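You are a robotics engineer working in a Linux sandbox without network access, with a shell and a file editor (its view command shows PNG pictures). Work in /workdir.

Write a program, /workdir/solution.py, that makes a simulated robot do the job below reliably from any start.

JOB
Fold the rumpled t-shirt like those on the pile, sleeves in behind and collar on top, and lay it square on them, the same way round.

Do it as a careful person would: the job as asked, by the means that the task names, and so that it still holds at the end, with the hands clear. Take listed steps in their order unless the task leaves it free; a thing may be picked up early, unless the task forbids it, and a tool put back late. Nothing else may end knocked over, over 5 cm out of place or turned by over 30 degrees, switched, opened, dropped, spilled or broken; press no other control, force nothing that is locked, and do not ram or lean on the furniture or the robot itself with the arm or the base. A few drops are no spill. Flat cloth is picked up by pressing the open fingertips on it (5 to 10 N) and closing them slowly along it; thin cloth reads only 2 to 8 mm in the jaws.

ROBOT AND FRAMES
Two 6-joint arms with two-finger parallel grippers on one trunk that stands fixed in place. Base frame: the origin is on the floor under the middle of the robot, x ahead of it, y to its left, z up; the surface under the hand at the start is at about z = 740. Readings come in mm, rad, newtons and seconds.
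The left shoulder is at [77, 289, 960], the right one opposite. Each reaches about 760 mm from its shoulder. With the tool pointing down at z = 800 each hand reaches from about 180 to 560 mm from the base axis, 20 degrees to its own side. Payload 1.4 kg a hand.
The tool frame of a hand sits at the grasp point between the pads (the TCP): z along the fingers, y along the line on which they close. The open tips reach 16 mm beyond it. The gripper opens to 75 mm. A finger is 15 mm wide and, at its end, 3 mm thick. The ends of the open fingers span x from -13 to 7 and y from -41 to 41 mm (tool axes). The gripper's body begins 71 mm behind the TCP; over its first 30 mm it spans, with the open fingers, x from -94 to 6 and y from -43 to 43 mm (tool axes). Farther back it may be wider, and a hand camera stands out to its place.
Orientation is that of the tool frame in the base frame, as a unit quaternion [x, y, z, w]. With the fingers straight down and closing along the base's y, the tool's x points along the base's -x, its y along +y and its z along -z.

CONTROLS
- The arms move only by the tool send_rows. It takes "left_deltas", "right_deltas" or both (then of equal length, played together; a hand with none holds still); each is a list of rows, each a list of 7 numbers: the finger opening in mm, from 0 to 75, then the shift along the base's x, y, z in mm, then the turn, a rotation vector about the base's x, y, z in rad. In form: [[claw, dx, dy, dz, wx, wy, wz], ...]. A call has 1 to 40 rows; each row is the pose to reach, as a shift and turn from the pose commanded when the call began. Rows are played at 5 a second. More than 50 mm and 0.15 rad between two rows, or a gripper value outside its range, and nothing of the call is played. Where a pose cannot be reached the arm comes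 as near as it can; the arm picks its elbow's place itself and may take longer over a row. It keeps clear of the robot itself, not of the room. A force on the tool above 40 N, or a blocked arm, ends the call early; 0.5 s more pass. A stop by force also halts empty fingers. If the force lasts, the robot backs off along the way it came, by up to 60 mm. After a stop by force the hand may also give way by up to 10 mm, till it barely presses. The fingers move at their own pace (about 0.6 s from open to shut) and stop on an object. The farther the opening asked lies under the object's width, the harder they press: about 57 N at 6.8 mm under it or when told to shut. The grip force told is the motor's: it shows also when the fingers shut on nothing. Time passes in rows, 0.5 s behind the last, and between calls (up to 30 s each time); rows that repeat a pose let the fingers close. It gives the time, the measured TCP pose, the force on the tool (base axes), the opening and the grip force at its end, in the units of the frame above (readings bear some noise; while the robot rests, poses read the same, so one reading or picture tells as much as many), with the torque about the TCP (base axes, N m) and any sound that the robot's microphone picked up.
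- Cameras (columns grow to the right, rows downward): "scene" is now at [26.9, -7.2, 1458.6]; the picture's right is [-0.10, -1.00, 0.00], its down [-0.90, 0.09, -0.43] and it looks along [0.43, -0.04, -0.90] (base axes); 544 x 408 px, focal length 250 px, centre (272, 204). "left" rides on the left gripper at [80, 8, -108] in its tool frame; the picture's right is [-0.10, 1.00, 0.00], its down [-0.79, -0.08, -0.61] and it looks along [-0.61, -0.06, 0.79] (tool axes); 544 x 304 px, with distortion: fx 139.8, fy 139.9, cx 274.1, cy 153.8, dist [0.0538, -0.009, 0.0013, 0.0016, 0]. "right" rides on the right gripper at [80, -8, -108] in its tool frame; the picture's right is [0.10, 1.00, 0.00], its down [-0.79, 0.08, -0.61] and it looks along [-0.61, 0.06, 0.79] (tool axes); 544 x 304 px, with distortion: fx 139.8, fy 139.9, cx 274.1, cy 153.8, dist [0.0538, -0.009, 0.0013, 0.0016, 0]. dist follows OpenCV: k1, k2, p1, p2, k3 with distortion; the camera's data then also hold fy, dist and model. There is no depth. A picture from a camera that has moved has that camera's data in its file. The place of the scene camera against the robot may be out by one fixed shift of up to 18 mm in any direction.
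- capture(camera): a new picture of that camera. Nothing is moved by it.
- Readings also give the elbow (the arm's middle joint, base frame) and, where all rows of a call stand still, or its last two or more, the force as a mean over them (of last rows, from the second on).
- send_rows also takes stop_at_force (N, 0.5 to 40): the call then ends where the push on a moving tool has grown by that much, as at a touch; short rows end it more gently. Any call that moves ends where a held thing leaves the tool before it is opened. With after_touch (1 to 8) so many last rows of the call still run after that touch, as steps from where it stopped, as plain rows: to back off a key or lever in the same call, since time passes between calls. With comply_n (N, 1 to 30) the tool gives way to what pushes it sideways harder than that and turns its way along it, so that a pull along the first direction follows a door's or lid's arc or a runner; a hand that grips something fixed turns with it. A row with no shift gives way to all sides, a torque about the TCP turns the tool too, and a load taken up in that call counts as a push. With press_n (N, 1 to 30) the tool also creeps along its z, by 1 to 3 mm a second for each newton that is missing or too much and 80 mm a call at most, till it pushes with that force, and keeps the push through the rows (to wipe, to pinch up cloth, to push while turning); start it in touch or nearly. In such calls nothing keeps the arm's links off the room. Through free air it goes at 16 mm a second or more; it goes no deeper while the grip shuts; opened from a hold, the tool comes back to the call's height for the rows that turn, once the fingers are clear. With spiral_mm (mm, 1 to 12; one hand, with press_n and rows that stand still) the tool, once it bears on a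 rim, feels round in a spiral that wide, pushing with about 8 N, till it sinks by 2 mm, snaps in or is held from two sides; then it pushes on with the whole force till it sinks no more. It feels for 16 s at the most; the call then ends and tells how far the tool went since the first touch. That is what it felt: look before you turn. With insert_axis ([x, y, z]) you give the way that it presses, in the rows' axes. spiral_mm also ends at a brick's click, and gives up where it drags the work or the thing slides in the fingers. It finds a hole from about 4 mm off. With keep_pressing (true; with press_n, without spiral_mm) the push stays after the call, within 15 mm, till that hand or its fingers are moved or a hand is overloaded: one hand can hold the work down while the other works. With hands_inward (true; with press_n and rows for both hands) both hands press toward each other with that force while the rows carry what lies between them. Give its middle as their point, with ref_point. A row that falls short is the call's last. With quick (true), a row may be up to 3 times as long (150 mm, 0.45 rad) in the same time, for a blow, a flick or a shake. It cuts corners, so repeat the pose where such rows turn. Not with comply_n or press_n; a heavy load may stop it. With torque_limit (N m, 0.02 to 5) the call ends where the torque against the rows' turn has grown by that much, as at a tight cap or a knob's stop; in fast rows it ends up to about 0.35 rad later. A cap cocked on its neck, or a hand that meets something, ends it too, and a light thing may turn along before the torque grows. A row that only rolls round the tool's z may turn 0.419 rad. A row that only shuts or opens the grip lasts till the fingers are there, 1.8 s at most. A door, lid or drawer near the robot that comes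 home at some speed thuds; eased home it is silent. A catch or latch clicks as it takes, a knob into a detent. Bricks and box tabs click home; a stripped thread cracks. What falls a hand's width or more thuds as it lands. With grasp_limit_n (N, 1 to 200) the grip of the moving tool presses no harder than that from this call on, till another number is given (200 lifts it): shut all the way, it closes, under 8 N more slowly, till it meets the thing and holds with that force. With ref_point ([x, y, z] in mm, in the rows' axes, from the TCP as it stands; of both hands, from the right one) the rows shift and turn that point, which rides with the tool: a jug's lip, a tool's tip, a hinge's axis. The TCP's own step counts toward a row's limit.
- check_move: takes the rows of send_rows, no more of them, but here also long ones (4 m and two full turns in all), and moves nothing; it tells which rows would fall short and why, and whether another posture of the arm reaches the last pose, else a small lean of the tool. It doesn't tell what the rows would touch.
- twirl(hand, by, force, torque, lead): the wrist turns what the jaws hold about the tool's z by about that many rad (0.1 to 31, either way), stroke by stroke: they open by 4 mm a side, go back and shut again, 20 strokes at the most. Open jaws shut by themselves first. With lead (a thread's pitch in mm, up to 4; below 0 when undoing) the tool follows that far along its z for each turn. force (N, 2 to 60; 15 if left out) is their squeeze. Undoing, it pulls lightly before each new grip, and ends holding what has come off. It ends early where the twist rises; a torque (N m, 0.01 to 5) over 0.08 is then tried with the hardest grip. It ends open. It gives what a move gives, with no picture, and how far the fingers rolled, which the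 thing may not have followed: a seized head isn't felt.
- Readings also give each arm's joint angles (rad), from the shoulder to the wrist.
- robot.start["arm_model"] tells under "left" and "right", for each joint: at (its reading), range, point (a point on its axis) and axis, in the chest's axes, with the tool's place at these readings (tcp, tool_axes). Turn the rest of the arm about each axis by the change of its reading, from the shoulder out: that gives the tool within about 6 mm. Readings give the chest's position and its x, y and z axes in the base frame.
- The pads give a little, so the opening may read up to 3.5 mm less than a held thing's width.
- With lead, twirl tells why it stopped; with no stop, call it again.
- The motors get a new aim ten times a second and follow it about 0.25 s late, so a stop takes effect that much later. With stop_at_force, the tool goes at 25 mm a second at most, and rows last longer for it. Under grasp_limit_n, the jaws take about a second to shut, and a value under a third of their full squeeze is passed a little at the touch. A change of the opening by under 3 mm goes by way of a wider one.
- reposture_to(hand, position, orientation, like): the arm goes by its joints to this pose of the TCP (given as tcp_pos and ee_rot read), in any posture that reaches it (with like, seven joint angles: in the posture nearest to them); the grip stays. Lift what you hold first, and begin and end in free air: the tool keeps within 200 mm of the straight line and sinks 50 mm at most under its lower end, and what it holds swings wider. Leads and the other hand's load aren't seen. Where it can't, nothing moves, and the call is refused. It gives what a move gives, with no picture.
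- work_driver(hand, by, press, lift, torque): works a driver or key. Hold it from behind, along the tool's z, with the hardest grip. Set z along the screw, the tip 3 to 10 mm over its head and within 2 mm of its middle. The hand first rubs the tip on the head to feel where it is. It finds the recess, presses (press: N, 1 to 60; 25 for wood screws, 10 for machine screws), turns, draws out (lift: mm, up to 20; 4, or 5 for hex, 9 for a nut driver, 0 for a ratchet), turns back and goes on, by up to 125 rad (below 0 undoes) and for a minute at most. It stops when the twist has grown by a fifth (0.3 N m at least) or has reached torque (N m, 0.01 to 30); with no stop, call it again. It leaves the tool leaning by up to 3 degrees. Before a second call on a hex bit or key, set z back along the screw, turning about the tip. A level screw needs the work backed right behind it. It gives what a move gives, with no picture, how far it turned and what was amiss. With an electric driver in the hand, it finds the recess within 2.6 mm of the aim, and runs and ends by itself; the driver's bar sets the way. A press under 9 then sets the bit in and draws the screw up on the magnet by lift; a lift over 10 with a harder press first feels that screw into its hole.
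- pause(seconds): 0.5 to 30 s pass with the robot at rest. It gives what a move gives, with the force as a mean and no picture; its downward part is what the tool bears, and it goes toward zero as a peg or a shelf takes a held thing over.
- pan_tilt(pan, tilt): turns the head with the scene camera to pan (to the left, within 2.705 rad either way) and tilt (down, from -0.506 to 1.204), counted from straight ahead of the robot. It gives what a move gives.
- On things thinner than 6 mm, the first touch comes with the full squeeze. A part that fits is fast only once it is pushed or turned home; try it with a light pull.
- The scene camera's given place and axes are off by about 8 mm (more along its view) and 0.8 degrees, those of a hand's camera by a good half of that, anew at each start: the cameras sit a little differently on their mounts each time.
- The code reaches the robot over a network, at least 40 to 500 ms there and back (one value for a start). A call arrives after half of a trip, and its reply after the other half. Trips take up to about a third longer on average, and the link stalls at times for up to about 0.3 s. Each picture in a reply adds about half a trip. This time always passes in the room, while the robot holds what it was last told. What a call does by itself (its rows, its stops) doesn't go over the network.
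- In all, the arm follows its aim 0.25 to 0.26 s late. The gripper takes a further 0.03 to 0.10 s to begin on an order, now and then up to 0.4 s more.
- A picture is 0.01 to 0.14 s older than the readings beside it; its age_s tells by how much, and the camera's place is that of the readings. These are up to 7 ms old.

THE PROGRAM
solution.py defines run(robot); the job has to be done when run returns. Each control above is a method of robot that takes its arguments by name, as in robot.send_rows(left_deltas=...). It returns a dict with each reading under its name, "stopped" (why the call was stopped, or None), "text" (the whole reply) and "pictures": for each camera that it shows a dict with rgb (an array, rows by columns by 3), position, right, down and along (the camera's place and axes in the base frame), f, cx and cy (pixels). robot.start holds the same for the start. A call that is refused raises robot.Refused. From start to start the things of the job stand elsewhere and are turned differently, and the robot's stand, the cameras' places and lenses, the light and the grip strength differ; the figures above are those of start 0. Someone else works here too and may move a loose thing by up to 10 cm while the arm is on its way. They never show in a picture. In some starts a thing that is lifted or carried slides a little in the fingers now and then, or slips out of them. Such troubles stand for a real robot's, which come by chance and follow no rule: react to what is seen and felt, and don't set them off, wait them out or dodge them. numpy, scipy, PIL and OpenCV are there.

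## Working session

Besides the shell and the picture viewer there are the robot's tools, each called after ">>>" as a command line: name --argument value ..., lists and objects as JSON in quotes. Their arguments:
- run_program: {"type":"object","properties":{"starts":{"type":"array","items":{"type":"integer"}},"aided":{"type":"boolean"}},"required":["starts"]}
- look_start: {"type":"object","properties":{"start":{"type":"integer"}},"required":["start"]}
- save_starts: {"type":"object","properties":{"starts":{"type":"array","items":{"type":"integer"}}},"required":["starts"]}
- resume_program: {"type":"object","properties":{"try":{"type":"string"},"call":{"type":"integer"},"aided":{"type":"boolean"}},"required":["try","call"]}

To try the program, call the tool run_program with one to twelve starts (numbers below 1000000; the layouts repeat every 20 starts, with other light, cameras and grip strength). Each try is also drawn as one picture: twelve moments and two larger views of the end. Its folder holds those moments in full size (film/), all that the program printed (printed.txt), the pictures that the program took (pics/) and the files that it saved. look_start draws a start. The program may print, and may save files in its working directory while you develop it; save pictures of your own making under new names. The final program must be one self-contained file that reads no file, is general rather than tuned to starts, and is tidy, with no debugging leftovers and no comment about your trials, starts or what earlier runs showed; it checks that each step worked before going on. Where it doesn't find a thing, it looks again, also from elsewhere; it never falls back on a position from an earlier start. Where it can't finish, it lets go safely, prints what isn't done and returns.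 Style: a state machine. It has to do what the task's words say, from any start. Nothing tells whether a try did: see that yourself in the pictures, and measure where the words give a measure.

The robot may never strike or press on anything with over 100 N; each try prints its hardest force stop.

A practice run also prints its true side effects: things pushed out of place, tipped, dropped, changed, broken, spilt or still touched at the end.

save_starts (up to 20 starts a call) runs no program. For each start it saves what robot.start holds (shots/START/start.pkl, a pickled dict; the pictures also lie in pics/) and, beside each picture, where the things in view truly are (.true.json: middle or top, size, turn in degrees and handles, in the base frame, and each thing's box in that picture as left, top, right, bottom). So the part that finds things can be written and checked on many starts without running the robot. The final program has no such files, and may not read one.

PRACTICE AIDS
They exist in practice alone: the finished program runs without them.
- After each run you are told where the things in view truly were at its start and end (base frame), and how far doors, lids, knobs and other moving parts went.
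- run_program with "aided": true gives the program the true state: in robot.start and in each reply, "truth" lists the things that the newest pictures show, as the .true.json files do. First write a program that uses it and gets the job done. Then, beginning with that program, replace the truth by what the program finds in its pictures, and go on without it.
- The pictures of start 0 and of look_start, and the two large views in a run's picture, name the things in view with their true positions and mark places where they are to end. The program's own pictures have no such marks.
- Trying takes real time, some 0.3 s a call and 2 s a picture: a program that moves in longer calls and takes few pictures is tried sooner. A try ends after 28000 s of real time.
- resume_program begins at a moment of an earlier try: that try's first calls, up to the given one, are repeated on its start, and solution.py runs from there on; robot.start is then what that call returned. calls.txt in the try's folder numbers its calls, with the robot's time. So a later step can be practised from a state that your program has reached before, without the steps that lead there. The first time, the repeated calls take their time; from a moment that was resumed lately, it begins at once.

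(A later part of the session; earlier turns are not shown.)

```bash
cd /workdir && cat dev/arms.py dev/sight.py
```

```text
import math
from dataclasses import dataclass

import cv2
import numpy as np
from scipy.ndimage import gaussian_filter1d, map_coordinates, maximum_filter1d
from scipy.optimize import least_squares
from scipy.spatial.transform import Rotation

HANDS = ("left", "right")
SIDE = {"left": 1.0, "right": -1.0}
TABLE_Z = 740.0

# ---------------------------------------------------------------- arms

SHOULDER_Z = 960.0
UPPER_ARM, FOREARM, FOREARM_BEND = 264.0, 252.24, 0.2402
TIP = np.array([-3.0, 0.0, 16.0])  # middle of the fingertips in the tool frame
JOINT_RANGE = np.array([[-2.58, 3.02], [-1.535, 2.059], [0.40, 3.054],
                        [-1.535, 1.535], [0.035, 3.106], [-2.059, 2.059]])


def unit(v):
    v = np.asarray(v, float)
    return v / max(np.linalg.norm(v), 1e-9)


def heading(v):
    return math.atan2(v[1], v[0])


def toward(angle):
    return np.array([math.cos(angle), math.sin(angle)])


def wrap(angle):
    return (angle + math.pi) % (2 * math.pi) - math.pi


def at(xy, height):
    """The point at this height over the table."""
    return np.array([xy[0], xy[1], TABLE_Z + height])


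def spin(vector):
    return cv2.Rodrigues(np.asarray(vector, float))[0]


def spin_of(matrix):
    return Rotation.from_matrix(matrix).as_rotvec()


def arm_foot(hand):
    return np.array([60.0, 300.0 * SIDE[hand]])


def bearing(hand, point):
    return heading(np.asarray(point[:2]) - arm_foot(hand))


def tool_axes(yaw, tilt=0.0, lean=0.0):
    """Fingers down and turned by yaw, their tips then raised by tilt toward the heading lean."""
    c, s = math.cos(yaw), math.sin(yaw)
    upright = np.array([[-c, -s, 0], [-s, c, 0], [0, 0, -1.0]])
    return spin([tilt * math.sin(lean), -tilt * math.cos(lean), 0]) @ upright


def yaw_of(axes):
    tilt, lean = math.acos(np.clip(-axes[2, 2], -1, 1)), heading(axes[:, 2])
    return heading(-spin([-tilt * math.sin(lean), tilt * math.cos(lean), 0]) @ axes[:, 0])


def joint_angles(hand, tip, axes):
    """Inverse kinematics; out of reach, the elbow's angle runs on under its range."""
    x, z = axes[:, 0], axes[:, 2]
    wrist = tip - 182.3 * z - 41.0 * x - [*arm_foot(hand), SHOULDER_Z]
    swing = heading(wrist)
    out = np.array([math.cos(swing), math.sin(swing), 0])
    pitch = math.atan2(-z[2], z @ out)
    r = wrist @ out - 20 - 74 * math.cos(pitch)
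    h = wrist[2] + 74 * math.sin(pitch)
    beyond = max(0.0, math.hypot(r, h) - (UPPER_ARM + FOREARM - 0.01))
    d = max(math.hypot(r, h) - beyond, 20.0)
    shoulder = math.pi / 2 - math.atan2(h, r) - math.acos((UPPER_ARM**2 + d * d - FOREARM**2) / (2 * UPPER_ARM * d))
    elbow = FOREARM_BEND + math.acos((d * d - UPPER_ARM**2 - FOREARM**2) / (2 * UPPER_ARM * FOREARM))
    unrolled = -math.sin(pitch) * out - [0, 0, math.cos(pitch)]
    roll = math.atan2(-unrolled @ axes[:, 1], unrolled @ x)
    aside = math.asin(np.clip(z[1] * out[0] - z[0] * out[1], -1, 1))
    return np.array([-SIDE[hand] * swing, shoulder, elbow - beyond / 100, pitch - shoulder - elbow + math.pi / 2,
                     math.pi / 2 + SIDE[hand] * aside, -SIDE[hand] * roll])


def slack(hand, tip, axes):
    """How far the arm is from the ends of its joints, the roll aside; under 0 it cannot take the pose."""
    q = joint_angles(hand, tip, axes)
    room = np.minimum(q - JOINT_RANGE[:, 0], JOINT_RANGE[:, 1] - q)
    return min(room[0], room[1], room[2] / 3, room[3], room[4])


def least_tilt(hand, tip, axes_for, tilts, wanted=0.15):
    """The first of the tilts that leaves the wanted slack, else the one that leaves most."""
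    rooms = []
    for i, tilt in enumerate(tilts):
        rooms.append(slack(hand, tip, axes_for(tilt)))
        if rooms[-1] >= wanted:
            return tilt if i == 0 else float(np.interp(wanted, rooms[-2:], tilts[i - 1:i + 1]))
    return tilts[int(np.argmax(rooms))]


def within_roll(hand, tip, yaw):
    """The nearest yaw that the wrist can roll to."""
    return bearing(hand, tip) + float(np.clip(wrap(yaw - bearing(hand, tip)), -1.85, 1.85))


def easy_axes(hand, tip, yaw, least=0.0):
    """The tool as upright as the arm comfortably allows, leaning in the plane of the arm."""
    yaw = within_roll(hand, tip, yaw)
    radius = np.linalg.norm(tip[:2] - arm_foot(hand))
    lean = bearing(hand, tip)
    for _ in range(3):
        lean = bearing(hand, tip) + math.asin(41.0 * math.sin(yaw - lean) / max(radius, 60.0))
    least = max(least, np.interp(tip[2], [950, 1100, 1300, 1410, 1540], [0, 0.6, 1.5, 2.0, 2.3]))
    tilt = least_tilt(hand, tip, lambda t: tool_axes(yaw, t, lean), np.arange(least, least + 1.6, 0.08))
    return tool_axes(yaw, tilt, lean)


def level_axes(hand, tip, yaw, least=0.0):
    """The tool as upright as the arm allows with both fingertips at one height."""
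    yaw = within_roll(hand, tip, yaw)
    way = 1.0 if math.cos(yaw - bearing(hand, tip)) >= 0 else -1.0
    tilt = least_tilt(hand, tip, lambda t: tool_axes(yaw, t, yaw), way * np.arange(least, 0.81, 0.08))
    return tool_axes(yaw, tilt, yaw)


@dataclass
class Aim:
    """Where a hand is to go; what is None stays as it is."""
    tip: object = None
    yaw: float = None
    grip: float = None
    axes: object = None


class Arms:
    """Moves both hands by their fingertips and keeps track of what was commanded."""

    def __init__(self, robot, reading):
        self.robot, self.reading = robot, reading
        self.tcp, self.turn, self.grip = {}, {}, {}
        for hand in HANDS:
            self.adopt(hand)
            self.grip[hand] = 0.0 if self.opening(hand) < 12 else min(75.0, self.opening(hand))

    def felt(self, hand):
        return np.array(self.reading[hand + "_tcp_pos"]), Rotation.from_quat(self.reading[hand + "_ee_rot"]).as_matrix()

    def adopt(self, hand):
        self.tcp[hand], self.turn[hand] = self.felt(hand)

    def tip(self, hand):
        return self.tcp[hand] + self.turn[hand] @ TIP

    def felt_tip(self, hand):
        tcp, axes = self.felt(hand)
        return tcp + axes @ TIP

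    def opening(self, hand):
        return self.reading[hand + "_opening"]

    @staticmethod
    def leg(hand, start, aim):
        """The way from a (tip, axes, grip) to an aim, as a function of the share gone."""
        tip0, axes0, grip0 = start
        grip1 = grip0 if aim.grip is None else aim.grip
        if aim.tip is None and aim.yaw is None and aim.axes is None:
            return lambda t: (tip0, axes0, grip0 + t * (grip1 - grip0))
        tip1 = tip0 if aim.tip is None else np.asarray(aim.tip, float)
        yaw0 = yaw_of(axes0)
        yaw1 = yaw_of(aim.axes) if aim.axes is not None else yaw0 if aim.yaw is None else aim.yaw
        yaw0, yaw1 = (bearing(hand, p) + wrap(y - bearing(hand, p)) for p, y in ((tip0, yaw0), (tip1, yaw1)))
        off0 = spin_of(axes0 @ easy_axes(hand, tip0, yaw0).T)
        off1 = np.zeros(3) if aim.axes is None else spin_of(aim.axes @ easy_axes(hand, tip1, yaw1).T)

        def pose(t):
            tip = tip0 + t * (tip1 - tip0)
            easy, off = easy_axes(hand, tip, yaw0 + t * (yaw1 - yaw0)), off0 + t * (off1 - off0)
            share = least_tilt(hand, tip, lambda k: spin(k * off) @ easy, np.linspace(1, 0, 6), wanted=0.03)
            return tip, spin(share * off) @ easy, grip0 + t * (grip1 - grip0)

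        return pose

    def plan(self, steps, speed):
        """Rows that lead through the steps, evenly paced and within the limits of a row."""
        hands = [h for h in HANDS if any(h in step for step in steps)]
        rows = [{h: (self.tip(h), self.turn[h], self.grip[h]) for h in hands}]
        shares = np.linspace(0, 1, 13)
        for step in steps:
            legs = {h: self.leg(h, rows[-1][h], step.get(h, Aim())) for h in hands}
            cost = np.full(len(shares) - 1, step.get("rows", 1) / (len(shares) - 1))
            for hand, leg in legs.items():
                poses = [leg(t) for t in shares]
                joints = np.array([joint_angles(hand, *pose[:2]) for pose in poses])
                for i, (a, b) in enumerate(zip(poses, poses[1:])):
                    cost[i] = max(cost[i], np.linalg.norm(b[0] - a[0]) / (0.2 * step.get("speed", speed)),
                                  np.linalg.norm(spin_of(b[1] @ a[1].T)) / 0.135,
                                  np.abs(joints[i + 1] - joints[i]).max() / 0.3)
            total = np.concatenate([[0], np.cumsum(cost)])
            for t in np.interp(np.linspace(0, total[-1], math.ceil(total[-1] - 1e-6) + 1)[1:], total, shares):
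                rows += self.split(rows[-1], {h: leg(t) for h, leg in legs.items()})
        return rows[1:]

    @staticmethod
    def split(a, b):
        """Row b, led up to by more rows if it lies too far from row a."""
        turns = {h: spin_of(b[h][1] @ a[h][1].T) for h in a}
        n = max(math.ceil(max(np.linalg.norm(turns[h]) / 0.148, np.linalg.norm(b[h][0] - a[h][0]) / 47, 1)) for h in a)
        return [{h: (a[h][0] + k / n * (b[h][0] - a[h][0]), spin(k / n * turns[h]) @ a[h][1], b[h][2]) for h in a}
                for k in range(1, n + 1)]

    def send(self, rows, **options):
        deltas = {h + "_deltas": [[float(v) for v in (grip, *(tip - axes @ TIP - self.tcp[h]),
                                                      *spin_of(axes @ self.turn[h].T))]
                                  for tip, axes, grip in (row[h] for row in rows)] for h in rows[0]}
        self.reading = self.robot.send_rows(**deltas, **options)
        for hand, (tip, axes, grip) in rows[-1].items():
            self.tcp[hand], self.turn[hand] = tip - axes @ TIP, axes
            fell_short = hand + " hand out of reach" in self.reading["text"]
            if self.reading["stopped"] or np.linalg.norm(self.felt_tip(hand) - tip) > (12 if fell_short else 45):
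                self.adopt(hand)
            if not self.reading["stopped"]:
                self.grip[hand] = grip
        return not self.reading["stopped"] and all(np.linalg.norm(self.tip(h) - rows[-1][h][0]) < 30 for h in rows[-1])

    def move(self, *steps, speed=220.0, **options):
        """Goes through the steps, each a dict of an Aim per hand and maybe its own "speed" or least "rows"."""
        rows = self.plan(steps, speed)
        return all(self.send(rows[k:k + 40], **options) for k in range(0, len(rows), 40))



# ---------------------------------------------------------------- sight

CELL = 2.0  # mm per cell of a plan view
PLAN_LOW, PLAN_HIGH = np.array([100.0, -900.0]), np.array([1000.0, 900.0])
PLAN = np.stack(np.meshgrid(*(np.arange(a, b, CELL) for a, b in zip(PLAN_LOW, PLAN_HIGH)), indexing="ij"), -1)


def across(v):
    """The vector turned a quarter to the left."""
    v = np.asarray(v, float)
    return np.stack([-v[..., 1], v[..., 0]], -1)


def disc(radius):
    return cv2.getStructuringElement(cv2.MORPH_ELLIPSE, (2 * round(radius) + 1,) * 2)


def sample(plan, points):
    cells = (np.asarray(points, float) - PLAN_LOW) / CELL
    return map_coordinates(plan, cells.reshape(-1, 2).T, float, order=1, mode="nearest").reshape(cells.shape[:-1])


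def depth_in(mask):
    """For each cell how far it lies inside the mask, in mm; outside it is negative."""
    inside, outside = (cv2.distanceTransform(np.uint8(m), cv2.DIST_L2, cv2.DIST_MASK_PRECISE) for m in (mask, ~mask))
    return cv2.GaussianBlur(CELL * np.where(mask, inside - 0.5, 0.5 - outside), (0, 0), 1.0)


def filled(polygon):
    cells = np.int32(np.round(16 * (np.asarray(polygon) - PLAN_LOW)[:, ::-1] / CELL))
    return cv2.fillPoly(np.zeros(PLAN.shape[:2], np.uint8), [cells], 1, shift=4) > 0


def outlines(mask, least_area):
    """The outlines in a plan view, anticlockwise from above, the largest first."""
    found = cv2.findContours(np.uint8(mask), cv2.RETR_EXTERNAL, cv2.CHAIN_APPROX_NONE)[0]
    found = sorted((c for c in found if cv2.contourArea(c) * CELL**2 > least_area), key=cv2.contourArea, reverse=True)
    return [PLAN_LOW + CELL * c[:, 0, ::-1] for c in found]


class Picture:
    """A camera's picture, with what is cloth and what is bare table in it."""

    def __init__(self, data):
        self.rgb = np.asarray(data["rgb"])
        self.place = np.array(data["position"], float)
        self.axes = np.array([data["right"], data["down"], data["along"]], float).T
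        self.lens = np.array([[data["f"], 0, data["cx"] - 0.5], [0, data.get("fy", data["f"]), data["cy"] - 0.5], [0, 0, 1]])
        self.distortion = np.array(data.get("dist", np.zeros(5)), float)
        colour = cv2.GaussianBlur(np.float32(self.rgb), (0, 0), 0.7) + 8
        tint = np.log(colour[..., 2] / colour[..., 0])
        bluish = (tint > 0.15) & (colour[..., 2] > 60)
        self.tint = tint - (np.median(tint[bluish]) if bluish.sum() > 200 else 0.4)  # 0 on cloth, -0.9 on wood
        self.light = colour.mean(axis=2)
        sure = cv2.morphologyEx(np.uint8(self.tint > -0.25), cv2.MORPH_OPEN, np.ones((2, 2)))
        self.cloth = np.where(cv2.dilate(sure, disc(3)), self.tint + 0.5, -0.4).astype(np.float32)

    def rays(self, pixels):
        flat = cv2.undistortPoints(np.float64(pixels).reshape(-1, 1, 2), self.lens, self.distortion)[:, 0]
        return np.column_stack([flat, np.ones(len(flat))]) @ self.axes.T

    def plan(self, image, height, beyond=0):
        """An image of the scene camera as seen from straight above, true for things at this height."""
        seen = (np.dstack([PLAN, np.full(PLAN.shape[:2], TABLE_Z + height)]) - self.place) @ self.axes @ self.lens.T
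        pixels = np.float32(seen[..., :2] / np.maximum(seen[..., 2:], 1.0))
        return cv2.remap(image, pixels, None, cv2.INTER_LINEAR, borderValue=beyond)

    def cloth_edges(self):
        """The pixels where cloth ends on bare table, and for each a pixel just outside."""
        found = cv2.findContours(np.uint8(self.cloth > 0), cv2.RETR_EXTERNAL, cv2.CHAIN_APPROX_NONE)[0]
        edges, outside = [np.zeros((0, 2))], [np.zeros((0, 2))]
        for line in (np.float64(c[:, 0]) for c in found if len(c) > 60):
            along = np.roll(line, -3, 0) - np.roll(line, 3, 0)
            out = across(along) / np.maximum(np.linalg.norm(along, axis=1, keepdims=True), 1)
            tint, light = (map_coordinates(m, (line + 5 * out).T[::-1], order=1) for m in (self.tint, self.light))
            bare = (tint < -0.68) & (light > 65)
            edges.append((line + 0.5 * out)[bare])
            outside.append((line + 2 * out)[bare])
        return np.vstack(edges), np.vstack(outside)


def hit(origin, rays, height):
    """Where rays come down to a height over the table."""
    return origin[:2] + rays[:, :2] * ((origin[2] - TABLE_Z - height) / np.maximum(-rays[:, 2:], 1e-3))


def hand_offset(picture, tip, depth, thickness, guess):
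    """Matches the cloth's edges in a hand's picture with a plan view.

    Gives how far the fingertips lie, in that view, from where they are read, and the share of the edges that match.
    """
    edges, outside = (p[::3] for p in picture.cloth_edges())
    if len(edges) < 12:
        return np.zeros(2), 0.0
    rays = picture.rays(edges)
    points = hit(picture.place, rays, thickness)
    near = (np.linalg.norm(points - tip[:2], axis=1) < 230) & (sample(depth, points + guess) > -55)
    if near.sum() < 12:
        return np.zeros(2), 0.0
    rays, points = rays[near], points[near]
    out = hit(picture.place, picture.rays(outside[near]), thickness) - points
    slope = np.sum(out * rays[:, :2], axis=1) / np.maximum(np.linalg.norm(out, axis=1), 1e-6) / -rays[:, 2]
    doubt = 2.5 + np.linalg.norm(points - tip[:2], axis=1) / 50 + np.maximum(10 * slope, -3 * slope)

    def misses(p):
        turn = spin(p[3:])
        return sample(depth, hit(tip + p[:3] + turn @ (picture.place - tip), rays @ turn.T, thickness)) / doubt

    def costs(p):
        miss = misses(p)
        return np.concatenate([0.6 * miss / (1 + (miss / 2) ** 2) ** 0.25, (p - first) / [12, 12, 3, 0.03, 0.03, 0.03]])

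    first = np.concatenate([guess, np.zeros(4)])
    best = least_squares(costs, first, x_scale=[5, 5, 5, 0.03, 0.03, 0.03], max_nfev=25).x
    hand_offset.last = best
    return best[:2], float(np.mean(np.abs(misses(best)) < 1.5))
```

```bash
cd /workdir && cat dev/shapes.py dev/dbg.py dev/mk.sh dev/sum.sh dev/last.py
```

```text
class Offsets:
    """Learns, from the hand cameras, where in the scene camera's plan view a hand truly is."""

    def __init__(self):
        self.places, self.found = [], []

    @staticmethod
    def kinship(a, b):
        (hand_a, p), (hand_b, q) = a, b
        camera = 20.0**2 + 0.02**2 * (p - [450, 0]) @ (q - [450, 0])
        return camera + (hand_a == hand_b) * (4.0**2 + 5.0**2 * math.exp(-np.sum((p - q) ** 2) / 200.0**2))

    def add(self, hand, point, offset):
        self.places.append((hand, np.array(point[:2])))
        self.found.append(offset)

    def get(self, hand, point):
        if not self.places:
            return np.zeros(2)
        among = np.array([[self.kinship(a, b) for a in self.places] for b in self.places])
        to_point = np.array([self.kinship(a, (hand, np.array(point[:2]))) for a in self.places])
        return to_point @ np.linalg.solve(among + 4.0**2 * np.eye(len(among)), np.array(self.found))


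# ---------------------------------------------------------------- shapes

@dataclass
class Box:
    """A rectangle on the table; its length lies along the heading yaw."""
    centre: np.ndarray
    yaw: float
    length: float
    width: float

    def point(self, ahead, left):
        return self.centre + ahead * toward(self.yaw) + left * across(toward(self.yaw))

    def local(self, points):
        return (points - self.centre) @ np.array([toward(self.yaw), across(toward(self.yaw))]).T

    def corners(self, margin=0.0):
        return np.array([self.point(a * (self.length / 2 + margin), b * (self.width / 2 + margin))
                         for a, b in ((1, 1), (-1, 1), (-1, -1), (1, -1))])


def fit_box(outline, yaw):
    """The rectangle that runs along most of an outline, its length nearest to the heading yaw."""
    turned = math.radians(cv2.minAreaRect(np.float32(outline))[2])
    yaw += wrap(4 * (turned - yaw)) / 4
    rough = Box(outline.mean(axis=0), yaw, 0, 0)
    low, high = np.percentile(rough.local(outline), [7, 93], axis=0)

    def misses(p):
        return (np.abs(Box(p[:2], *p[2:]).local(outline)) - p[3:] / 2).max(axis=1)

    p = least_squares(misses, [*rough.point(*(low + high) / 2), yaw, *(high - low)],
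                      loss="cauchy", f_scale=6.0, x_scale=[1, 1, 0.005, 1, 1]).x
    return Box(p[:2], *p[2:])


def evenly(outline):
    """The outline with a point for each mm."""
    closed = gaussian_filter1d(outline, 1.0, axis=0, mode="wrap")[[*range(len(outline)), 0]]
    way = np.concatenate([[0], np.cumsum(np.linalg.norm(np.diff(closed, axis=0), axis=1))])
    return np.column_stack([np.interp(np.arange(way[-1]), way, c) for c in closed.T])


def fit_line(points):
    """A point on the line, its direction from the first point to the last, and how far the points stray."""
    middle = points.mean(axis=0)
    direction = np.linalg.svd(points - middle, full_matrices=False)[2][0]
    direction *= np.sign(direction @ (points[-1] - points[0]))
    return middle, direction, float(np.std((points - middle) @ across(direction)))


def crossing(p, d, q, e):
    return p + d * ((q - p) @ across(e)) / (d @ across(e))


@dataclass
class Side:
    """A side of the shirt: its hem corner and the directions up the side seam and into the cloth."""
    corner: np.ndarray
    up: np.ndarray
    inward: np.ndarray
    stray: float
    beyond: np.ndarray  # the outline from the corner on, up the seam and round the sleeve


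def find_sides(outline):
    """The square corners of an outline from which a straight edge as long as a side seam starts, straightest first."""
    line, sides = evenly(outline), []
    before, after = line - np.roll(line, 35, 0), np.roll(line, -35, 0) - line
    bend = np.arctan2(np.sum(across(before) * after, axis=1), np.sum(before * after, axis=1))
    for i in np.flatnonzero((bend > 1.0) & (bend == maximum_filter1d(bend, 71, mode="wrap"))):
        for way in (1, -1):
            path = line[(i + way * np.arange(len(line))) % len(line)]
            hem, foot, seam = fit_line(path[-8:-50:-1]), fit_line(path[8:80]), fit_line(path[10:310])
            if abs(hem[1] @ foot[1]) < 0.45:
                sides.append(Side(crossing(*hem[:2], *foot[:2]), seam[1], way * across(seam[1]), seam[2], path))
    return sorted(sides, key=lambda side: side.stray)


def find_pile(picture):
    """The top shirt of the pile: the patch of cloth that fills a rectangle of the size of a folded shirt."""
    both = (picture.plan(picture.cloth, PILE_HEIGHT - 5, -1) > 0) & (picture.plan(picture.cloth, 5, -1) > 0)
    both = cv2.morphologyEx(np.uint8(both), cv2.MORPH_OPEN, disc(6))
    for outline in outlines(both, 50000):
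        box = fit_box(outline, 0.0)
        if box.length < 450 and box.width < 350 and (np.abs(box.local(outline)) - [box.length / 2, box.width / 2]).max() < 25:
            return box
    return None


PILE_HEIGHT = 39.0
import time
T0 = time.time()
np.set_printoptions(precision=1, suppress=True, linewidth=200)
SIG = np.array([[317.2, 103.4, 963.5, 307.9, -128.8, 987.9], [304.5, 138.2, 997.9, 311.2, -127.4, 963.7], [319.5, 98.1, 963.7, 300.6, -145.6, 1005.0], [307.1, 130.4, 963.4, 317.5, -104.7, 963.4], [257.9, 93.8, 1014.8, 300.7, -145.7, 985.7], [320.5, 101.1, 963.2, 343.8, -194.7, 963.2], [262.8, 78.8, 1001.2, 350.6, -182.3, 963.4], [255.1, 97.1, 1017.7, 314.6, -115.6, 963.0], [302.7, 144.1, 963.1, 257.3, -94.1, 1018.6], [306.3, 133.7, 963.1, 266.2, -59.6, 963.3], [283.3, 177.3, 998.0, 272.1, -25.4, 963.6], [256.2, 94.2, 1009.5, 339.1, -203.3, 963.1], [353.1, 179.0, 963.4, 319.6, -100.5, 963.4], [310.6, 122.2, 998.7, 249.1, -111.6, 1025.0], [324.3, 87.0, 963.3, 302.3, -141.6, 963.5], [272.0, 40.4, 963.1, 293.7, -265.2, 1009.1], [317.0, 107.1, 985.0, 292.1, -161.6, 985.8], [316.4, 114.2, 962.8, 314.2, -116.4, 963.3], [321.1, 95.9, 963.2, 300.9, -145.5, 1003.3], [315.4, 110.0, 963.4, 312.1, -120.2, 963.4]])
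def layout(robot): return int(np.argmin(np.linalg.norm(SIG - (robot.start['left_tcp_pos'] + robot.start['right_tcp_pos']), axis=1)))
import builtins, os
def print(*a):
    if os.environ.get('MOCK'): builtins.print(*a)
    else:
        with open('log.txt', 'a') as f: builtins.print(*a, file=f)


def balls(hand, tip, axes):
    q=joint_angles(hand,tip,axes);out=np.array([*toward(-SIDE[hand]*q[0]),0]);up=np.array([0,0,1.])
    sh=np.array([*arm_foot(hand),SHOULDER_Z])+20*out;el=sh+UPPER_ARM*(math.sin(q[1])*out+math.cos(q[1])*up)
    pitch=q[3]+q[1]+q[2]-math.pi/2;w=tip-182.3*axes[:,2]-41*axes[:,0];pj=w-74*(math.cos(pitch)*out-math.sin(pitch)*up)
    T=lambda *v:tip+axes@(np.array(v,float)-TIP)
    return np.array([sh,(sh+el)/2,el,(el+pj)/2,(el+3*pj)/4,pj,w,T(-44,0,-125),T(-44,0,-85),T(90,0,-112),T(-15,0,-35)])
RAD=np.array([65,55,70,55,55,60,65,55,62,38,40.])
class Bot(Arms):
    def __init__(s, robot):
        r = robot.start if 'left_tcp_pos' in robot.start else robot.pause(seconds=0.5)
        super().__init__(robot, r)
    def show(s, tag='', hands=HANDS):
        for h in hands:
            print(tag, 't', s.reading['time_s'], 'real', int(time.time() - T0), h[0], s.tip(h).round(), 'err', s.felt_tip(h) - s.tip(h), 'F', np.array(s.reading.get(h + '_mean force', s.reading[h + '_ft_force'])), 'open', s.reading[h + '_opening'], s.reading[h + '_gripper_force'])
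    def send(s, rows, **kw):
        for h in rows[0]:
            last = joint_angles(h, s.tip(h), s.turn[h])
            for r in rows:
                q = joint_angles(h, *r[h][:2]); m = slack(h, *r[h][:2])
                if m < 0: print('  unreachable', h, r[h][0], round(m, 2), np.degrees(q))
                elif np.abs(q - last).max() > 0.36: print('  JUMP', h, r[h][0], np.degrees(q - last))
                last = q
        if len(rows[0]) == 2:
            G = np.array([np.linalg.norm(balls('left', *r['left'][:2])[:, None] - balls('right', *r['right'][:2]), axis=2) - RAD[:, None] - RAD for r in rows])
            i = np.unravel_index(G.argmin(), G.shape)
            if G.min() < 25: print('  GAP', int(G.min()), np.array(i), rows[i[0]]['left'][0], rows[i[0]]['right'][0])
        for h in rows[0]:
            low = min(balls(h, *r[h][:2])[9, 2] for r in rows) - 30
            if low < 785: print('  CAMLOW', h, int(low), rows[-1][h][0])
        ok = super().send(rows, **kw)
        extra = [l for l in s.reading['text'].split('\n') if not l.startswith(('time_s', 'left_', 'right_', 'chest', 'head', 'left joints', 'right joints', 'stops so far'))]
        if extra: print('  NOTE', extra)
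        if not ok: s.show('stop')
        return ok
    def snap(s, cam='scene'):
        r = s.robot.capture(camera=cam)
        for t in r.get('truth', []):
            if 'neck' in t:
                s.truth = t
                if cam == 'scene': print('  truth', np.int_(t['own_corners']).tolist(), 'neck', np.int_(t['neck']).tolist(), 'open', t['lies_open'], 'top', t['top_z'], {k: v for k, v in t.items() if k not in ('own_corners', 'neck', 'lies_open', 'top_z', 'name', 'box', 'corners', 'centre')})
        if cam == 'scene': s.piles = [t for t in r.get('truth', []) if 'neck' not in t]
        return r['pictures'][cam]
    def park(s):
        s.move({h: Aim([200, 560 * SIDE[h], 1000.], 0.3 * SIDE[h]) for h in HANDS})
def P(xy, z): return np.array([xy[0], xy[1], z], float)
cd /workdir; cat dev/arms.py dev/sight.py dev/shapes.py dev/dbg.py dev/ops.py dev/e.py > solution.py; MOCK=1 python3 dev/mock.py "$@" 2>&1 | grep -E "unreach|JUMP|FAST|TIME|Error|line|^lay|GAP|CAMLOW"; date
for d in $(ls -d /workdir/runs/$1_* | sort -V); do echo -n "${d##*start}: "; grep -E "$2" $d/log.txt | sed -E 's/(\.[0-9]{2})[0-9]+/\1/g; s/np.float64//g; s/array//g; s/ +/ /g' | cut -c1-${3:-170} | paste -s -d'|'; done; date
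import sys;sys.path.insert(0,'/workdir/dev')
from vis import *
import argparse
ap=argparse.ArgumentParser();ap.add_argument('run');ap.add_argument('-i',default='-1');ap.add_argument('-n',type=int,default=3);ap.add_argument('-s',type=float,default=0.45);ap.add_argument('-r',default='100,950,-450,650');ap.add_argument('-z',type=float,default=742);ap.add_argument('-c',default='scene');ap.add_argument('--raw',action='store_true');ap.add_argument('-k',default='')
a=ap.parse_args();r=list(map(int,a.r.split(',')));ims=[]
for d in sorted(sum([glob.glob(f'/workdir/runs/{x}_*') for x in a.run.split(',')],[]),key=lambda p:(os.path.basename(p)[:3],int(p.split('start')[-1].split('_')[0]))):
    if a.k and d.split('start')[-1] not in a.k.split(','): continue
    ps=sorted(glob.glob(d+f'/pics/*_{a.c}.png'))
    for i in a.i.split(','):
        try: p=ps[int(i)]
        except IndexError: ims.append(np.zeros((9,9,3),np.uint8));continue
        im=cv2.resize(cv2.imread(p),None,fx=a.s,fy=a.s,interpolation=cv2.INTER_AREA) if a.raw else ortho(load(p),z=a.z,xr=r[:2],yr=r[2:],s=a.s)
        cv2.putText(im,os.path.basename(d)+' '+os.path.basename(p)[:3],(30,im.shape[0]-5),0,0.5,(0,255,255));ims.append(im)
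cv2.imwrite('/workdir/view/a.png',tile(ims,a.n))
```

>>> run_program --starts '[0,1,14,3,16,17,6,7,8,9,10,11]' --aided true

```text
start 0: the program ran to its end; ended at 141 s after 66 calls; force stops 0; side effects: shirt pile was pushed out of place; picture: runs/017_start0/film.png
truly, at the start (base frame, mm): blue t-shirt middle [454.0, 0.0, 753.0], its own corners (two of the hem, then the upper outer ends) [[685.0, 111.0, 742.0], [616.0, -321.0, 742.0], [287.0, -79.0, 741.0], [340.0, -78.0, 751.0]], the middle of its top edge [347.0, 169.0, 747.0], 46% lying open
truly, at the end (base frame, mm): blue t-shirt middle [470.0, -527.0, 794.0], its own corners (two of the hem, then the upper outer ends) [[554.0, -475.0, 781.0], [607.0, -543.0, 781.0], [552.0, -499.0, 793.0], [484.0, -568.0, 781.0]], the middle of its top edge [632.0, -476.0, 781.0], 26% lying open; folded blue t-shirt middle [529.0, -498.0, 769.0], turned -82.0 degrees; folded blue t-shirt middle [505.0, -429.0, 749.0], turned -127.0 degrees

start 1: the program ran to its end; ended at 132 s after 52 calls; force stops 1, the hardest at 44 N; side effects: shirt pile was pushed out of place; work shirt is still touched; picture: runs/017_start1/film.png
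truly, at the start (base frame, mm): blue t-shirt middle [454.0, 5.0, 753.0], its own corners (two of the hem, then the upper outer ends) [[681.0, 125.0, 742.0], [627.0, -310.0, 742.0], [290.0, -80.0, 741.0], [342.0, -77.0, 751.0]], the middle of its top edge [340.0, 170.0, 747.0], 46% lying open
truly, at the end (base frame, mm): blue t-shirt middle [513.0, 125.0, 752.0], its own corners (two of the hem, then the upper outer ends) [[691.0, 67.0, 743.0], [330.0, -26.0, 742.0], [357.0, -37.0, 766.0], [693.0, 128.0, 748.0]], the middle of its top edge [603.0, -15.0, 742.0], 41% lying open; folded blue t-shirt middle [500.0, -392.0, 749.0], turned -152.0 degrees; folded blue t-shirt middle [512.0, -387.0, 769.0], turned -150.0 degrees

start 14: the program ran to its end; ended at 104 s after 51 calls; force stops 1, the hardest at 43 N; side effects: shirt pile was pushed out of place; work shirt is still touched; picture: runs/017_start14/film.png
truly, at the start (base frame, mm): blue t-shirt middle [411.0, 14.0, 753.0], its own corners (two of the hem, then the upper outer ends) [[651.0, 105.0, 742.0], [544.0, -320.0, 742.0], [237.0, -50.0, 741.0], [290.0, -54.0, 751.0]], the middle of its top edge [318.0, 191.0, 747.0], 46% lying open
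truly, at the end (base frame, mm): blue t-shirt middle [534.0, 139.0, 752.0], its own corners (two of the hem, then the upper outer ends) [[713.0, 112.0, 744.0], [376.0, -40.0, 742.0], [362.0, -17.0, 753.0], [697.0, 165.0, 743.0]], the middle of its top edge [626.0, -27.0, 742.0], 41% lying open; folded blue t-shirt middle [526.0, -393.0, 769.0], turned -150.0 degrees; folded blue t-shirt middle [514.0, -400.0, 749.0], turned -153.0 degrees

start 3: the program ran to its end; ended at 126 s after 52 calls; force stops 0; side effects: shirt pile was pushed out of place; work shirt is still touched; picture: runs/017_start3/film.png
truly, at the start (base frame, mm): blue t-shirt middle [385.0, 79.0, 753.0], its own corners (two of the hem, then the upper outer ends) [[630.0, 154.0, 742.0], [496.0, -263.0, 742.0], [208.0, 26.0, 741.0], [260.0, 20.0, 751.0]], the middle of its top edge [304.0, 262.0, 747.0], 46% lying open; folded blue t-shirt middle [393.0, -491.0, 769.0], turned -93.0 degrees
truly, at the end (base frame, mm): blue t-shirt middle [493.0, 150.0, 751.0], its own corners (two of the hem, then the upper outer ends) [[730.0, 87.0, 742.0], [354.0, -41.0, 742.0], [355.0, 26.0, 746.0], [735.0, 195.0, 741.0]], the middle of its top edge [545.0, -7.0, 745.0], 40% lying open; folded blue t-shirt middle [478.0, -386.0, 749.0], turned -150.0 degrees; folded blue t-shirt middle [492.0, -382.0, 769.0], turned -148.0 degrees

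start 16: the program ran to its end; ended at 155 s after 66 calls; force stops 0; side effects: none; picture: runs/017_start16/film.png
truly, at the start (base frame, mm): blue t-shirt middle [448.0, 31.0, 753.0], its own corners (two of the hem, then the upper outer ends) [[671.0, 158.0, 742.0], [631.0, -278.0, 742.0], [286.0, -59.0, 741.0], [339.0, -54.0, 751.0]], the middle of its top edge [329.0, 192.0, 747.0], 46% lying open
truly, at the end (base frame, mm): blue t-shirt middle [419.0, -527.0, 793.0], its own corners (two of the hem, then the upper outer ends) [[533.0, -467.0, 784.0], [517.0, -560.0, 793.0], [520.0, -521.0, 780.0], [473.0, -530.0, 780.0]], the middle of its top edge [606.0, -538.0, 781.0], 30% lying open; folded blue t-shirt middle [451.0, -518.0, 769.0], turned -92.0 degrees; folded blue t-shirt middle [457.0, -529.0, 749.0], turned -96.0 degrees

start 17: the program ran to its end; ended at 151 s after 64 calls; force stops 1, the hardest at 40 N; side effects: shirt pile was pushed out of place; work shirt is still touched; picture: runs/017_start17/film.png
truly, at the start (base frame, mm): blue t-shirt middle [453.0, 25.0, 753.0], its own corners (two of the hem, then the upper outer ends) [[698.0, 103.0, 742.0], [569.0, -316.0, 742.0], [277.0, -30.0, 741.0], [329.0, -37.0, 751.0]], the middle of its top edge [370.0, 207.0, 747.0], 46% lying open
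truly, at the end (base frame, mm): blue t-shirt middle [419.0, -420.0, 790.0], its own corners (two of the hem, then the upper outer ends) [[585.0, -416.0, 781.0], [509.0, -526.0, 782.0], [451.0, -534.0, 781.0], [445.0, -465.0, 780.0]], the middle of its top edge [580.0, -491.0, 783.0], 31% lying open; folded blue t-shirt middle [449.0, -429.0, 749.0], turned -124.0 degrees

start 6: the program ran to its end; ended at 167 s after 69 calls; force stops 1, the hardest at 40 N; side effects: shirt pile was pushed out of place; shirt pile is still touched; work shirt is still touched; picture: runs/017_start6/film.png
truly, at the start (base frame, mm): blue t-shirt middle [374.0, 7.0, 753.0], its own corners (two of the hem, then the upper outer ends) [[605.0, 119.0, 742.0], [537.0, -314.0, 742.0], [207.0, -73.0, 741.0], [260.0, -71.0, 751.0]], the middle of its top edge [266.0, 175.0, 747.0], 46% lying open; folded blue t-shirt middle [422.0, -524.0, 769.0], turned -87.0 degrees; folded blue t-shirt middle [427.0, -530.0, 749.0], turned -90.0 degrees
truly, at the end (base frame, mm): blue t-shirt middle [378.0, -386.0, 793.0], its own corners (two of the hem, then the upper outer ends) [[366.0, -437.0, 790.0], [358.0, -286.0, 799.0], [502.0, -468.0, 782.0], [356.0, -430.0, 780.0]], the middle of its top edge [568.0, -443.0, 782.0], 29% lying open; folded blue t-shirt middle [451.0, -426.0, 749.0], turned -128.0 degrees; folded blue t-shirt middle [456.0, -440.0, 769.0], turned -118.0 degrees

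start 7: the program ran to its end; ended at 107 s after 48 calls; force stops 1, the hardest at 46 N; side effects: shirt pile was pushed out of place; work shirt is still touched; picture: runs/017_start7/film.png
truly, at the start (base frame, mm): blue t-shirt middle [475.0, 52.0, 753.0], its own corners (two of the hem, then the upper outer ends) [[710.0, 153.0, 742.0], [624.0, -276.0, 742.0], [305.0, -21.0, 741.0], [357.0, -22.0, 751.0]], the middle of its top edge [374.0, 224.0, 747.0], 45% lying open
truly, at the end (base frame, mm): blue t-shirt middle [481.0, 140.0, 751.0], its own corners (two of the hem, then the upper outer ends) [[707.0, 88.0, 742.0], [319.0, -36.0, 742.0], [309.0, -32.0, 759.0], [656.0, 167.0, 745.0]], the middle of its top edge [572.0, -23.0, 742.0], 42% lying open; folded blue t-shirt middle [543.0, -382.0, 749.0], turned -154.0 degrees; folded blue t-shirt middle [557.0, -378.0, 769.0], turned -152.0 degrees

start 8: the program ran to its end; ended at 48 s after 19 calls; force stops 1, the hardest at 40 N; side effects: work shirt is still touched; picture: runs/017_start8/film.png
truly, at the start (base frame, mm): blue t-shirt middle [445.0, 0.0, 753.0], its own corners (two of the hem, then the upper outer ends) [[680.0, 104.0, 742.0], [597.0, -326.0, 742.0], [276.0, -74.0, 741.0], [328.0, -74.0, 751.0]], the middle of its top edge [343.0, 172.0, 747.0], 45% lying open
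truly, at the end (base frame, mm): blue t-shirt middle [541.0, -226.0, 769.0], its own corners (two of the hem, then the upper outer ends) [[682.0, -259.0, 784.0], [274.0, -220.0, 762.0], [580.0, -153.0, 768.0], [386.0, -173.0, 741.0]], the middle of its top edge [560.0, -98.0, 742.0], 18% lying open; folded blue t-shirt middle [467.0, -541.0, 769.0], turned -92.0 degrees; folded blue t-shirt middle [472.0, -553.0, 749.0], turned -95.0 degrees

start 9: the program ran to its end; ended at 56 s after 28 calls; force stops 0; side effects: none; picture: runs/017_start9/film.png
truly, at the start (base frame, mm): blue t-shirt middle [395.0, 51.0, 753.0], its own corners (two of the hem, then the upper outer ends) [[626.0, 163.0, 742.0], [557.0, -270.0, 742.0], [228.0, -28.0, 741.0], [281.0, -27.0, 751.0]], the middle of its top edge [287.0, 220.0, 747.0], 46% lying open
truly, at the end (base frame, mm): blue t-shirt middle [460.0, 158.0, 756.0], its own corners (two of the hem, then the upper outer ends) [[685.0, 83.0, 742.0], [321.0, -27.0, 742.0], [407.0, 22.0, 764.0], [616.0, 300.0, 758.0]], the middle of its top edge [519.0, 95.0, 761.0], 39% lying open

start 10: the program ran to its end; ended at 76 s after 32 calls; force stops 0; side effects: shirt pile was pushed out of place; shirt pile is still touched; picture: runs/017_start10/film.png
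truly, at the start (base frame, mm): blue t-shirt middle [377.0, 112.0, 753.0], its own corners (two of the hem, then the upper outer ends) [[596.0, 245.0, 742.0], [569.0, -192.0, 742.0], [218.0, 16.0, 741.0], [270.0, 23.0, 751.0]], the middle of its top edge [253.0, 269.0, 747.0], 45% lying open; folded blue t-shirt middle [419.0, -412.0, 769.0], turned -96.0 degrees
truly, at the end (base frame, mm): blue t-shirt middle [475.0, 145.0, 754.0], its own corners (two of the hem, then the upper outer ends) [[666.0, 118.0, 745.0], [325.0, -58.0, 742.0], [312.0, -25.0, 766.0], [652.0, 186.0, 741.0]], the middle of its top edge [578.0, 16.0, 758.0], 38% lying open; folded blue t-shirt middle [443.0, -351.0, 749.0], turned -131.0 degrees; folded blue t-shirt middle [450.0, -349.0, 769.0], turned -129.0 degrees

start 11: the program ran to its end; ended at 160 s after 64 calls; force stops 1, the hardest at 40 N; side effects: shirt pile was pushed out of place; picture: runs/017_start11/film.png
truly, at the start (base frame, mm): blue t-shirt middle [431.0, 34.0, 753.0], its own corners (two of the hem, then the upper outer ends) [[674.0, 115.0, 742.0], [550.0, -306.0, 742.0], [255.0, -23.0, 741.0], [307.0, -28.0, 751.0]], the middle of its top edge [346.0, 215.0, 747.0], 46% lying open; folded blue t-shirt middle [467.0, -554.0, 769.0], turned -89.0 degrees; folded blue t-shirt middle [473.0, -562.0, 749.0], turned -92.0 degrees
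truly, at the end (base frame, mm): blue t-shirt middle [419.0, -452.0, 796.0], its own corners (two of the hem, then the upper outer ends) [[418.0, -483.0, 783.0], [357.0, -310.0, 808.0], [494.0, -582.0, 793.0], [488.0, -533.0, 780.0]], the middle of its top edge [619.0, -529.0, 781.0], 31% lying open; folded blue t-shirt middle [477.0, -478.0, 769.0], turned -112.0 degrees; folded blue t-shirt middle [476.0, -479.0, 749.0], turned -114.0 degrees
```

```bash
cd /workdir && sh dev/sum.sh 017 "NOTE|FAIL|RETRY|TRIAL|halved" 200; cat runs/017_start16/log.txt | tail -50 | cut -c1-190; python3 dev/last.py 017 -i=4 -n 4 -s 0.5 -r 150,850,-250,450
```

```text
0: halved [451.8 286.4] -1.22 1.54 print 160.14 334.16 seams 255 196 edge 332 len 362.58|TRIAL {'op': 75, 'deep': 13, 'rows': 8, 'press': 0}|TRIAL {'sweep': 0, 'op': 75, 'deep': 7, 'rows': 1, 'press': 0}
1: halved [444.3 296.9] -1.20 1.57 print 189.11 348.61 seams 251 202 edge 365 len 390.63|TRIAL {'op': 75, 'deep': 0, 'rows': 8, 'press': 6}|TRIAL {'sweep': 15, 'op': 75, 'deep': 7, 'rows': 8, 'press': 0}| NOTE ['stopped in row 2 (left hand): the force on the tool passed its limit at 44 N (the readings are from after the stop); the commanded pose is now the measured one']|FAIL stopped in row 2 (left hand): the force on the tool passed its limit at 44 N (the readings are from after the stop); the commanded pose is now the measured one
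3: halved [447.9 315.5] -1.28 0.68 print 150.71 231.03 seams 253 237 edge 329 len 353.48|TRIAL {'op': 55, 'deep': 7, 'rows': 1, 'press': 0}|TRIAL {'sweep': 15, 'op': 75, 'deep': 13, 'rows': 8, 'press': 0}| NOTE ['stopped in row 7 (right hand): the held thing left the tool; the commanded pose is now the measured one']|FAIL stopped in row 7 (right hand): the held thing left the tool; the commanded pose is now the measured one
6: RETRY ['left']|halved [473.4 302.5] -1.22 1.11 print 139.97 345.88 seams 251 224 edge 324 len 354.57|TRIAL {'op': 55, 'deep': 13, 'rows': 8, 'press': 0}|TRIAL {'sweep': 0, 'op': 55, 'deep': 7, 'rows': 1, 'press': 0}| NOTE ['stopped in row 33 (right hand): the force on the tool passed its limit at 40 N (the readings are from after the stop); the commanded pose is now the measured one']|FAIL stopped in row 33 (right hand): the force on the tool passed its limit at 40 N (the readings are from after the stop); the commanded pose is now the measured one
7: halved [441.4 304.7] -1.24 1.13 print 173.97 347.54 seams 239 215 edge 349 len 383.05|TRIAL {'op': 55, 'deep': 0, 'rows': 8, 'press': 6}|TRIAL {'sweep': 15, 'op': 55, 'deep': 7, 'rows': 8, 'press': 0}| NOTE ['stopped in row 3 (left hand): the force on the tool passed its limit at 46 N (the readings are from after the stop); the commanded pose is now the measured one']|FAIL stopped in row 3 (left hand): the force on the tool passed its limit at 46 N (the readings are from after the stop); the commanded pose is now the measured one
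8:  NOTE ['stopped in row 25 (left hand): the force on the tool passed its limit at 40 N (the readings are from after the stop); the commanded pose is now the measured one']|FAIL stopped in row 25 (left hand): the force on the tool passed its limit at 40 N (the readings are from after the stop); the commanded pose is now the measured one
9: FAIL short
10: halved [252.2 125. ] -1.27 1.10e-14 print 572.76 368.27 seams 0 0 edge 22 len 778.53| NOTE ["right hand out of reach, approached as far as the arm can: row 27 (row 27: the arm would meet the robot's body; short by 18.0 mm and 0.05 rad)"]|FAIL short
11: halved [443.6 324.4] -1.29 2.01 print 178.53 332.36 seams 244 226 edge 345 len 364.53|TRIAL {'op': 75, 'deep': 13, 'rows': 1, 'press': 0}|TRIAL {'sweep': 15, 'op': 55, 'deep': 0, 'rows': 8, 'press': 13}| NOTE ['stopped in row 35 (right hand): the force on the tool passed its limit at 40 N (the readings are from after the stop); the commanded pose is now the measured one']|FAIL stopped in row 35 (right hand): the force on the tool passed its limit at 40 N (the readings are from after the stop); the commanded pose is now the measured one
14: halved [456.9 312.8] -1.24 2.03 print 175.93 322.59 seams 245 232 edge 361 len 388.11|TRIAL {'op': 75, 'deep': 0, 'rows': 8, 'press': 13}|TRIAL {'sweep': 0, 'op': 75, 'deep': 13, 'rows': 1, 'press': 0}| NOTE ['stopped in row 4 (left hand): the force on the tool passed its limit at 43 N (the readings are from after the stop); the commanded pose is now the measured one']|FAIL stopped in row 4 (left hand): the force on the tool passed its limit at 43 N (the readings are from after the stop); the commanded pose is now the measured one
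16: halved [448.7 305. ] -1.22 2.03 print 177.34 384.19 seams 255 200 edge 362 len 387.15|TRIAL {'op': 55, 'deep': 7, 'rows': 8, 'press': 0}|TRIAL {'sweep': 0, 'op': 75, 'deep': 0, 'rows': 8, 'press': 6}
17: halved [438.9 292.8] -1.28 1.94 print 148.83 284.96 seams 237 219 edge 326 len 355.91|TRIAL {'op': 55, 'deep': 13, 'rows': 1, 'press': 0}|TRIAL {'sweep': 15, 'op': 75, 'deep': 0, 'rows': 8, 'press': 13}| NOTE ['stopped in row 33 (right hand): the force on the tool passed its limit at 40 N (the readings are from after the stop); the commanded pose is now the measured one']|FAIL stopped in row 33 (right hand): the force on the tool passed its limit at 40 N (the readings are from after the stop); the commanded pose is now the measured one
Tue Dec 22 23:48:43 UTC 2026
LOOK t 65.8 real 626
halved [448.7 305. ] -1.2286702832460754 2.032572535221763 print 177.34986982537288 384.19977 seams 255 200 edge 362 len 387.15123383095874
work [ 508.2 -364.2] -0.99 [0. 0. 0. 0. 0. 0. 0. 0. 0.]
arc -79.2217326689827 -1.0 0.209422782443688
push1 t 74.0 real 636 r [ 341. -380.  753.] err [-5.3 -2.7 -2.6] F [ 1.6 -2.5 -1.1] open 0.0 45.5
  truth [[719, 117, 742], [293, -14, 741], [337, -15, 775], [671, 178, 745]] neck [572, -16, 742] open 0.42 top 809.0 {}
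LOOK t 79.1 real 642
PILE [([520, -395, 769], -151.0), ([506, -398, 749], -153.0)]
  truth [[719, 117, 742], [293, -14, 741], [337, -15, 775], [671, 178, 745]] neck [572, -16, 742] open 0.42 top 809.0 {}
LOOK t 86.5 real 649
PILE [([517, -387, 769], -150.0), ([505, -392, 749], -153.0)]
TRIAL {'op': 55, 'deep': 7, 'rows': 8, 'press': 0}
  CAMLOW left 750 [657.1 103.  740. ]
press t 92.3 real 664 l [657. 103. 740.] err [ 6.2 -2.9 16.1] F [-7.8  2.2 12.4] open 54.7 0.1
  CAMLOW left 759 [657.1 103.  749.1]
closed t 96.0 real 706 l [657. 103. 749.] err [ 6.2 -3.5  9.5] F [-2.1  0.6  3.8] open 3.8 59.8
  CAMLOW left 771 [657.1 103.  785. ]
up t 97.2 real 719 l [657. 103. 785.] err [-0.3 -1.1 -4. ] F [ 0.6 -0.4 -2.4] open 3.8 60.5
  truth [[731, 103, 742], [294, -14, 741], [339, -16, 775], [683, 165, 745]] neck [574, -5, 743] open 0.42 top 807.0 {}
  CAMLOW left 770 [657.1 103.  760. ]
  CAMLOW left 770 [667.1 103.  890. ]
TRIAL {'sweep': 0, 'op': 75, 'deep': 0, 'rows': 8, 'press': 6}
  GAP 6 [13  8  9] [328.6 243.9 870. ] [405.5  21.1 870. ]
  reg left guess [-3.5 -6.2] [-7.8  9.4] 1.0
  reg right guess [-0.5 -7.2] [  1.8 -12.8] 1.0
  GAP -9 [2 8 9] [340.8 230.8 740. ] [412.2  23.7 740. ]
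press t 108.2 real 773 l [341. 231. 740.] err [-5.8  2.5  3.1] F [-2.7  0.2  6.4] open 74.6 0.1
press t 108.2 real 773 r [412.  24. 740.] err [-5.6 -1.7  6.7] F [-5.4 -5.1  9.2] open 73.9 0.1
  GAP -8 [0 8 9] [340.8 230.8 739.4] [412.2  23.7 740.6]
closed t 117.2 real 891 l [341. 236. 741.] err [0. 0. 0.] F [-0.4 -0.7  8.1] open 5.8 38.3
closed t 117.2 real 891 r [414.  29. 745.] err [0. 0. 0.] F [-0.5 -0.6  7.9] open 8.0 9.5
  GAP -9 [2 8 9] [340.8 230.8 775. ] [412.2  23.7 775. ]
up t 118.4 real 906 l [341. 231. 775.] err [ 1.2 -2.7 -5.9] F [-0.4 -0.1 -3. ] open 5.8 37.9
up t 118.4 real 906 r [412.  24. 775.] err [-1.5 -2.4 -9.9] F [ 1.8  0.7 -2.3] open 7.7 7.0
  truth [[723, 102, 742], [310, -4, 741], [361, -11, 765], [673, 164, 745]] neck [558, -15, 742] open 0.39 top 803.0 {}
  GAP -9 [0 8 9] [350.5 234.3 812. ] [421.9  27.2 812. ]
hang t 125.8 real 1006 l [ 366. -284. 1289.] err [ -1.5  -3.8 -16.7] F [-1.9  4.4 -4.5] open 5.4 36.8
hang t 125.8 real 1006 r [ 478. -477. 1289.] err [ -1.1   3.6 -16.5] F [-3.9  3.4 -3.9] open 5.1 59.3
  truth [[442, -525, 963], [485, -479, 1160], [447, -501, 1107], [493, -443, 830]] neck [450, -555, 1179] open 0.09 top 1306.0 {}
  truth [[629, -413, 806], [732, -333, 882], [700, -356, 830], [522, -413, 788]] neck [757, -426, 894] open 0.19 top 1023.0 {}
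laid t 133.0 real 1112 l [ 314. -314.  801.] err [ 4.1 -1.9  2.6] F [0.8 4.5 6.7] open 5.4 36.3
laid t 133.0 real 1112 r [ 426. -507.  801.] err [ 0.3  0.8 -6.2] F [ 5.5 -0.8  2.1] open 4.8 58.8
  truth [[604, -430, 785], [516, -465, 793], [552, -447, 780], [519, -412, 780]] neck [583, -529, 781] open 0.3 top 828.0 {}
LOOK t 140.9 real 1141
PILE [([517, -387, 769], -150.0), ([505, -392, 749], -153.0)]
arc -148.0259726668331 1.0 0.1362542071869131
push1 t 149.6 real 1210 r [ 343. -369.  753.] err [-6.2  3.2 -8.3] F [ 1.4  2.3 -2.5] open 73.6 0.0
  truth [[533, -467, 784], [517, -560, 793], [520, -521, 780], [473, -530, 780]] neck [606, -538, 781] open 0.3 top 827.0 {}
LOOK t 154.4 real 1224
PILE [([451, -518, 769], -92.0), ([457, -529, 749], -96.0)]
```

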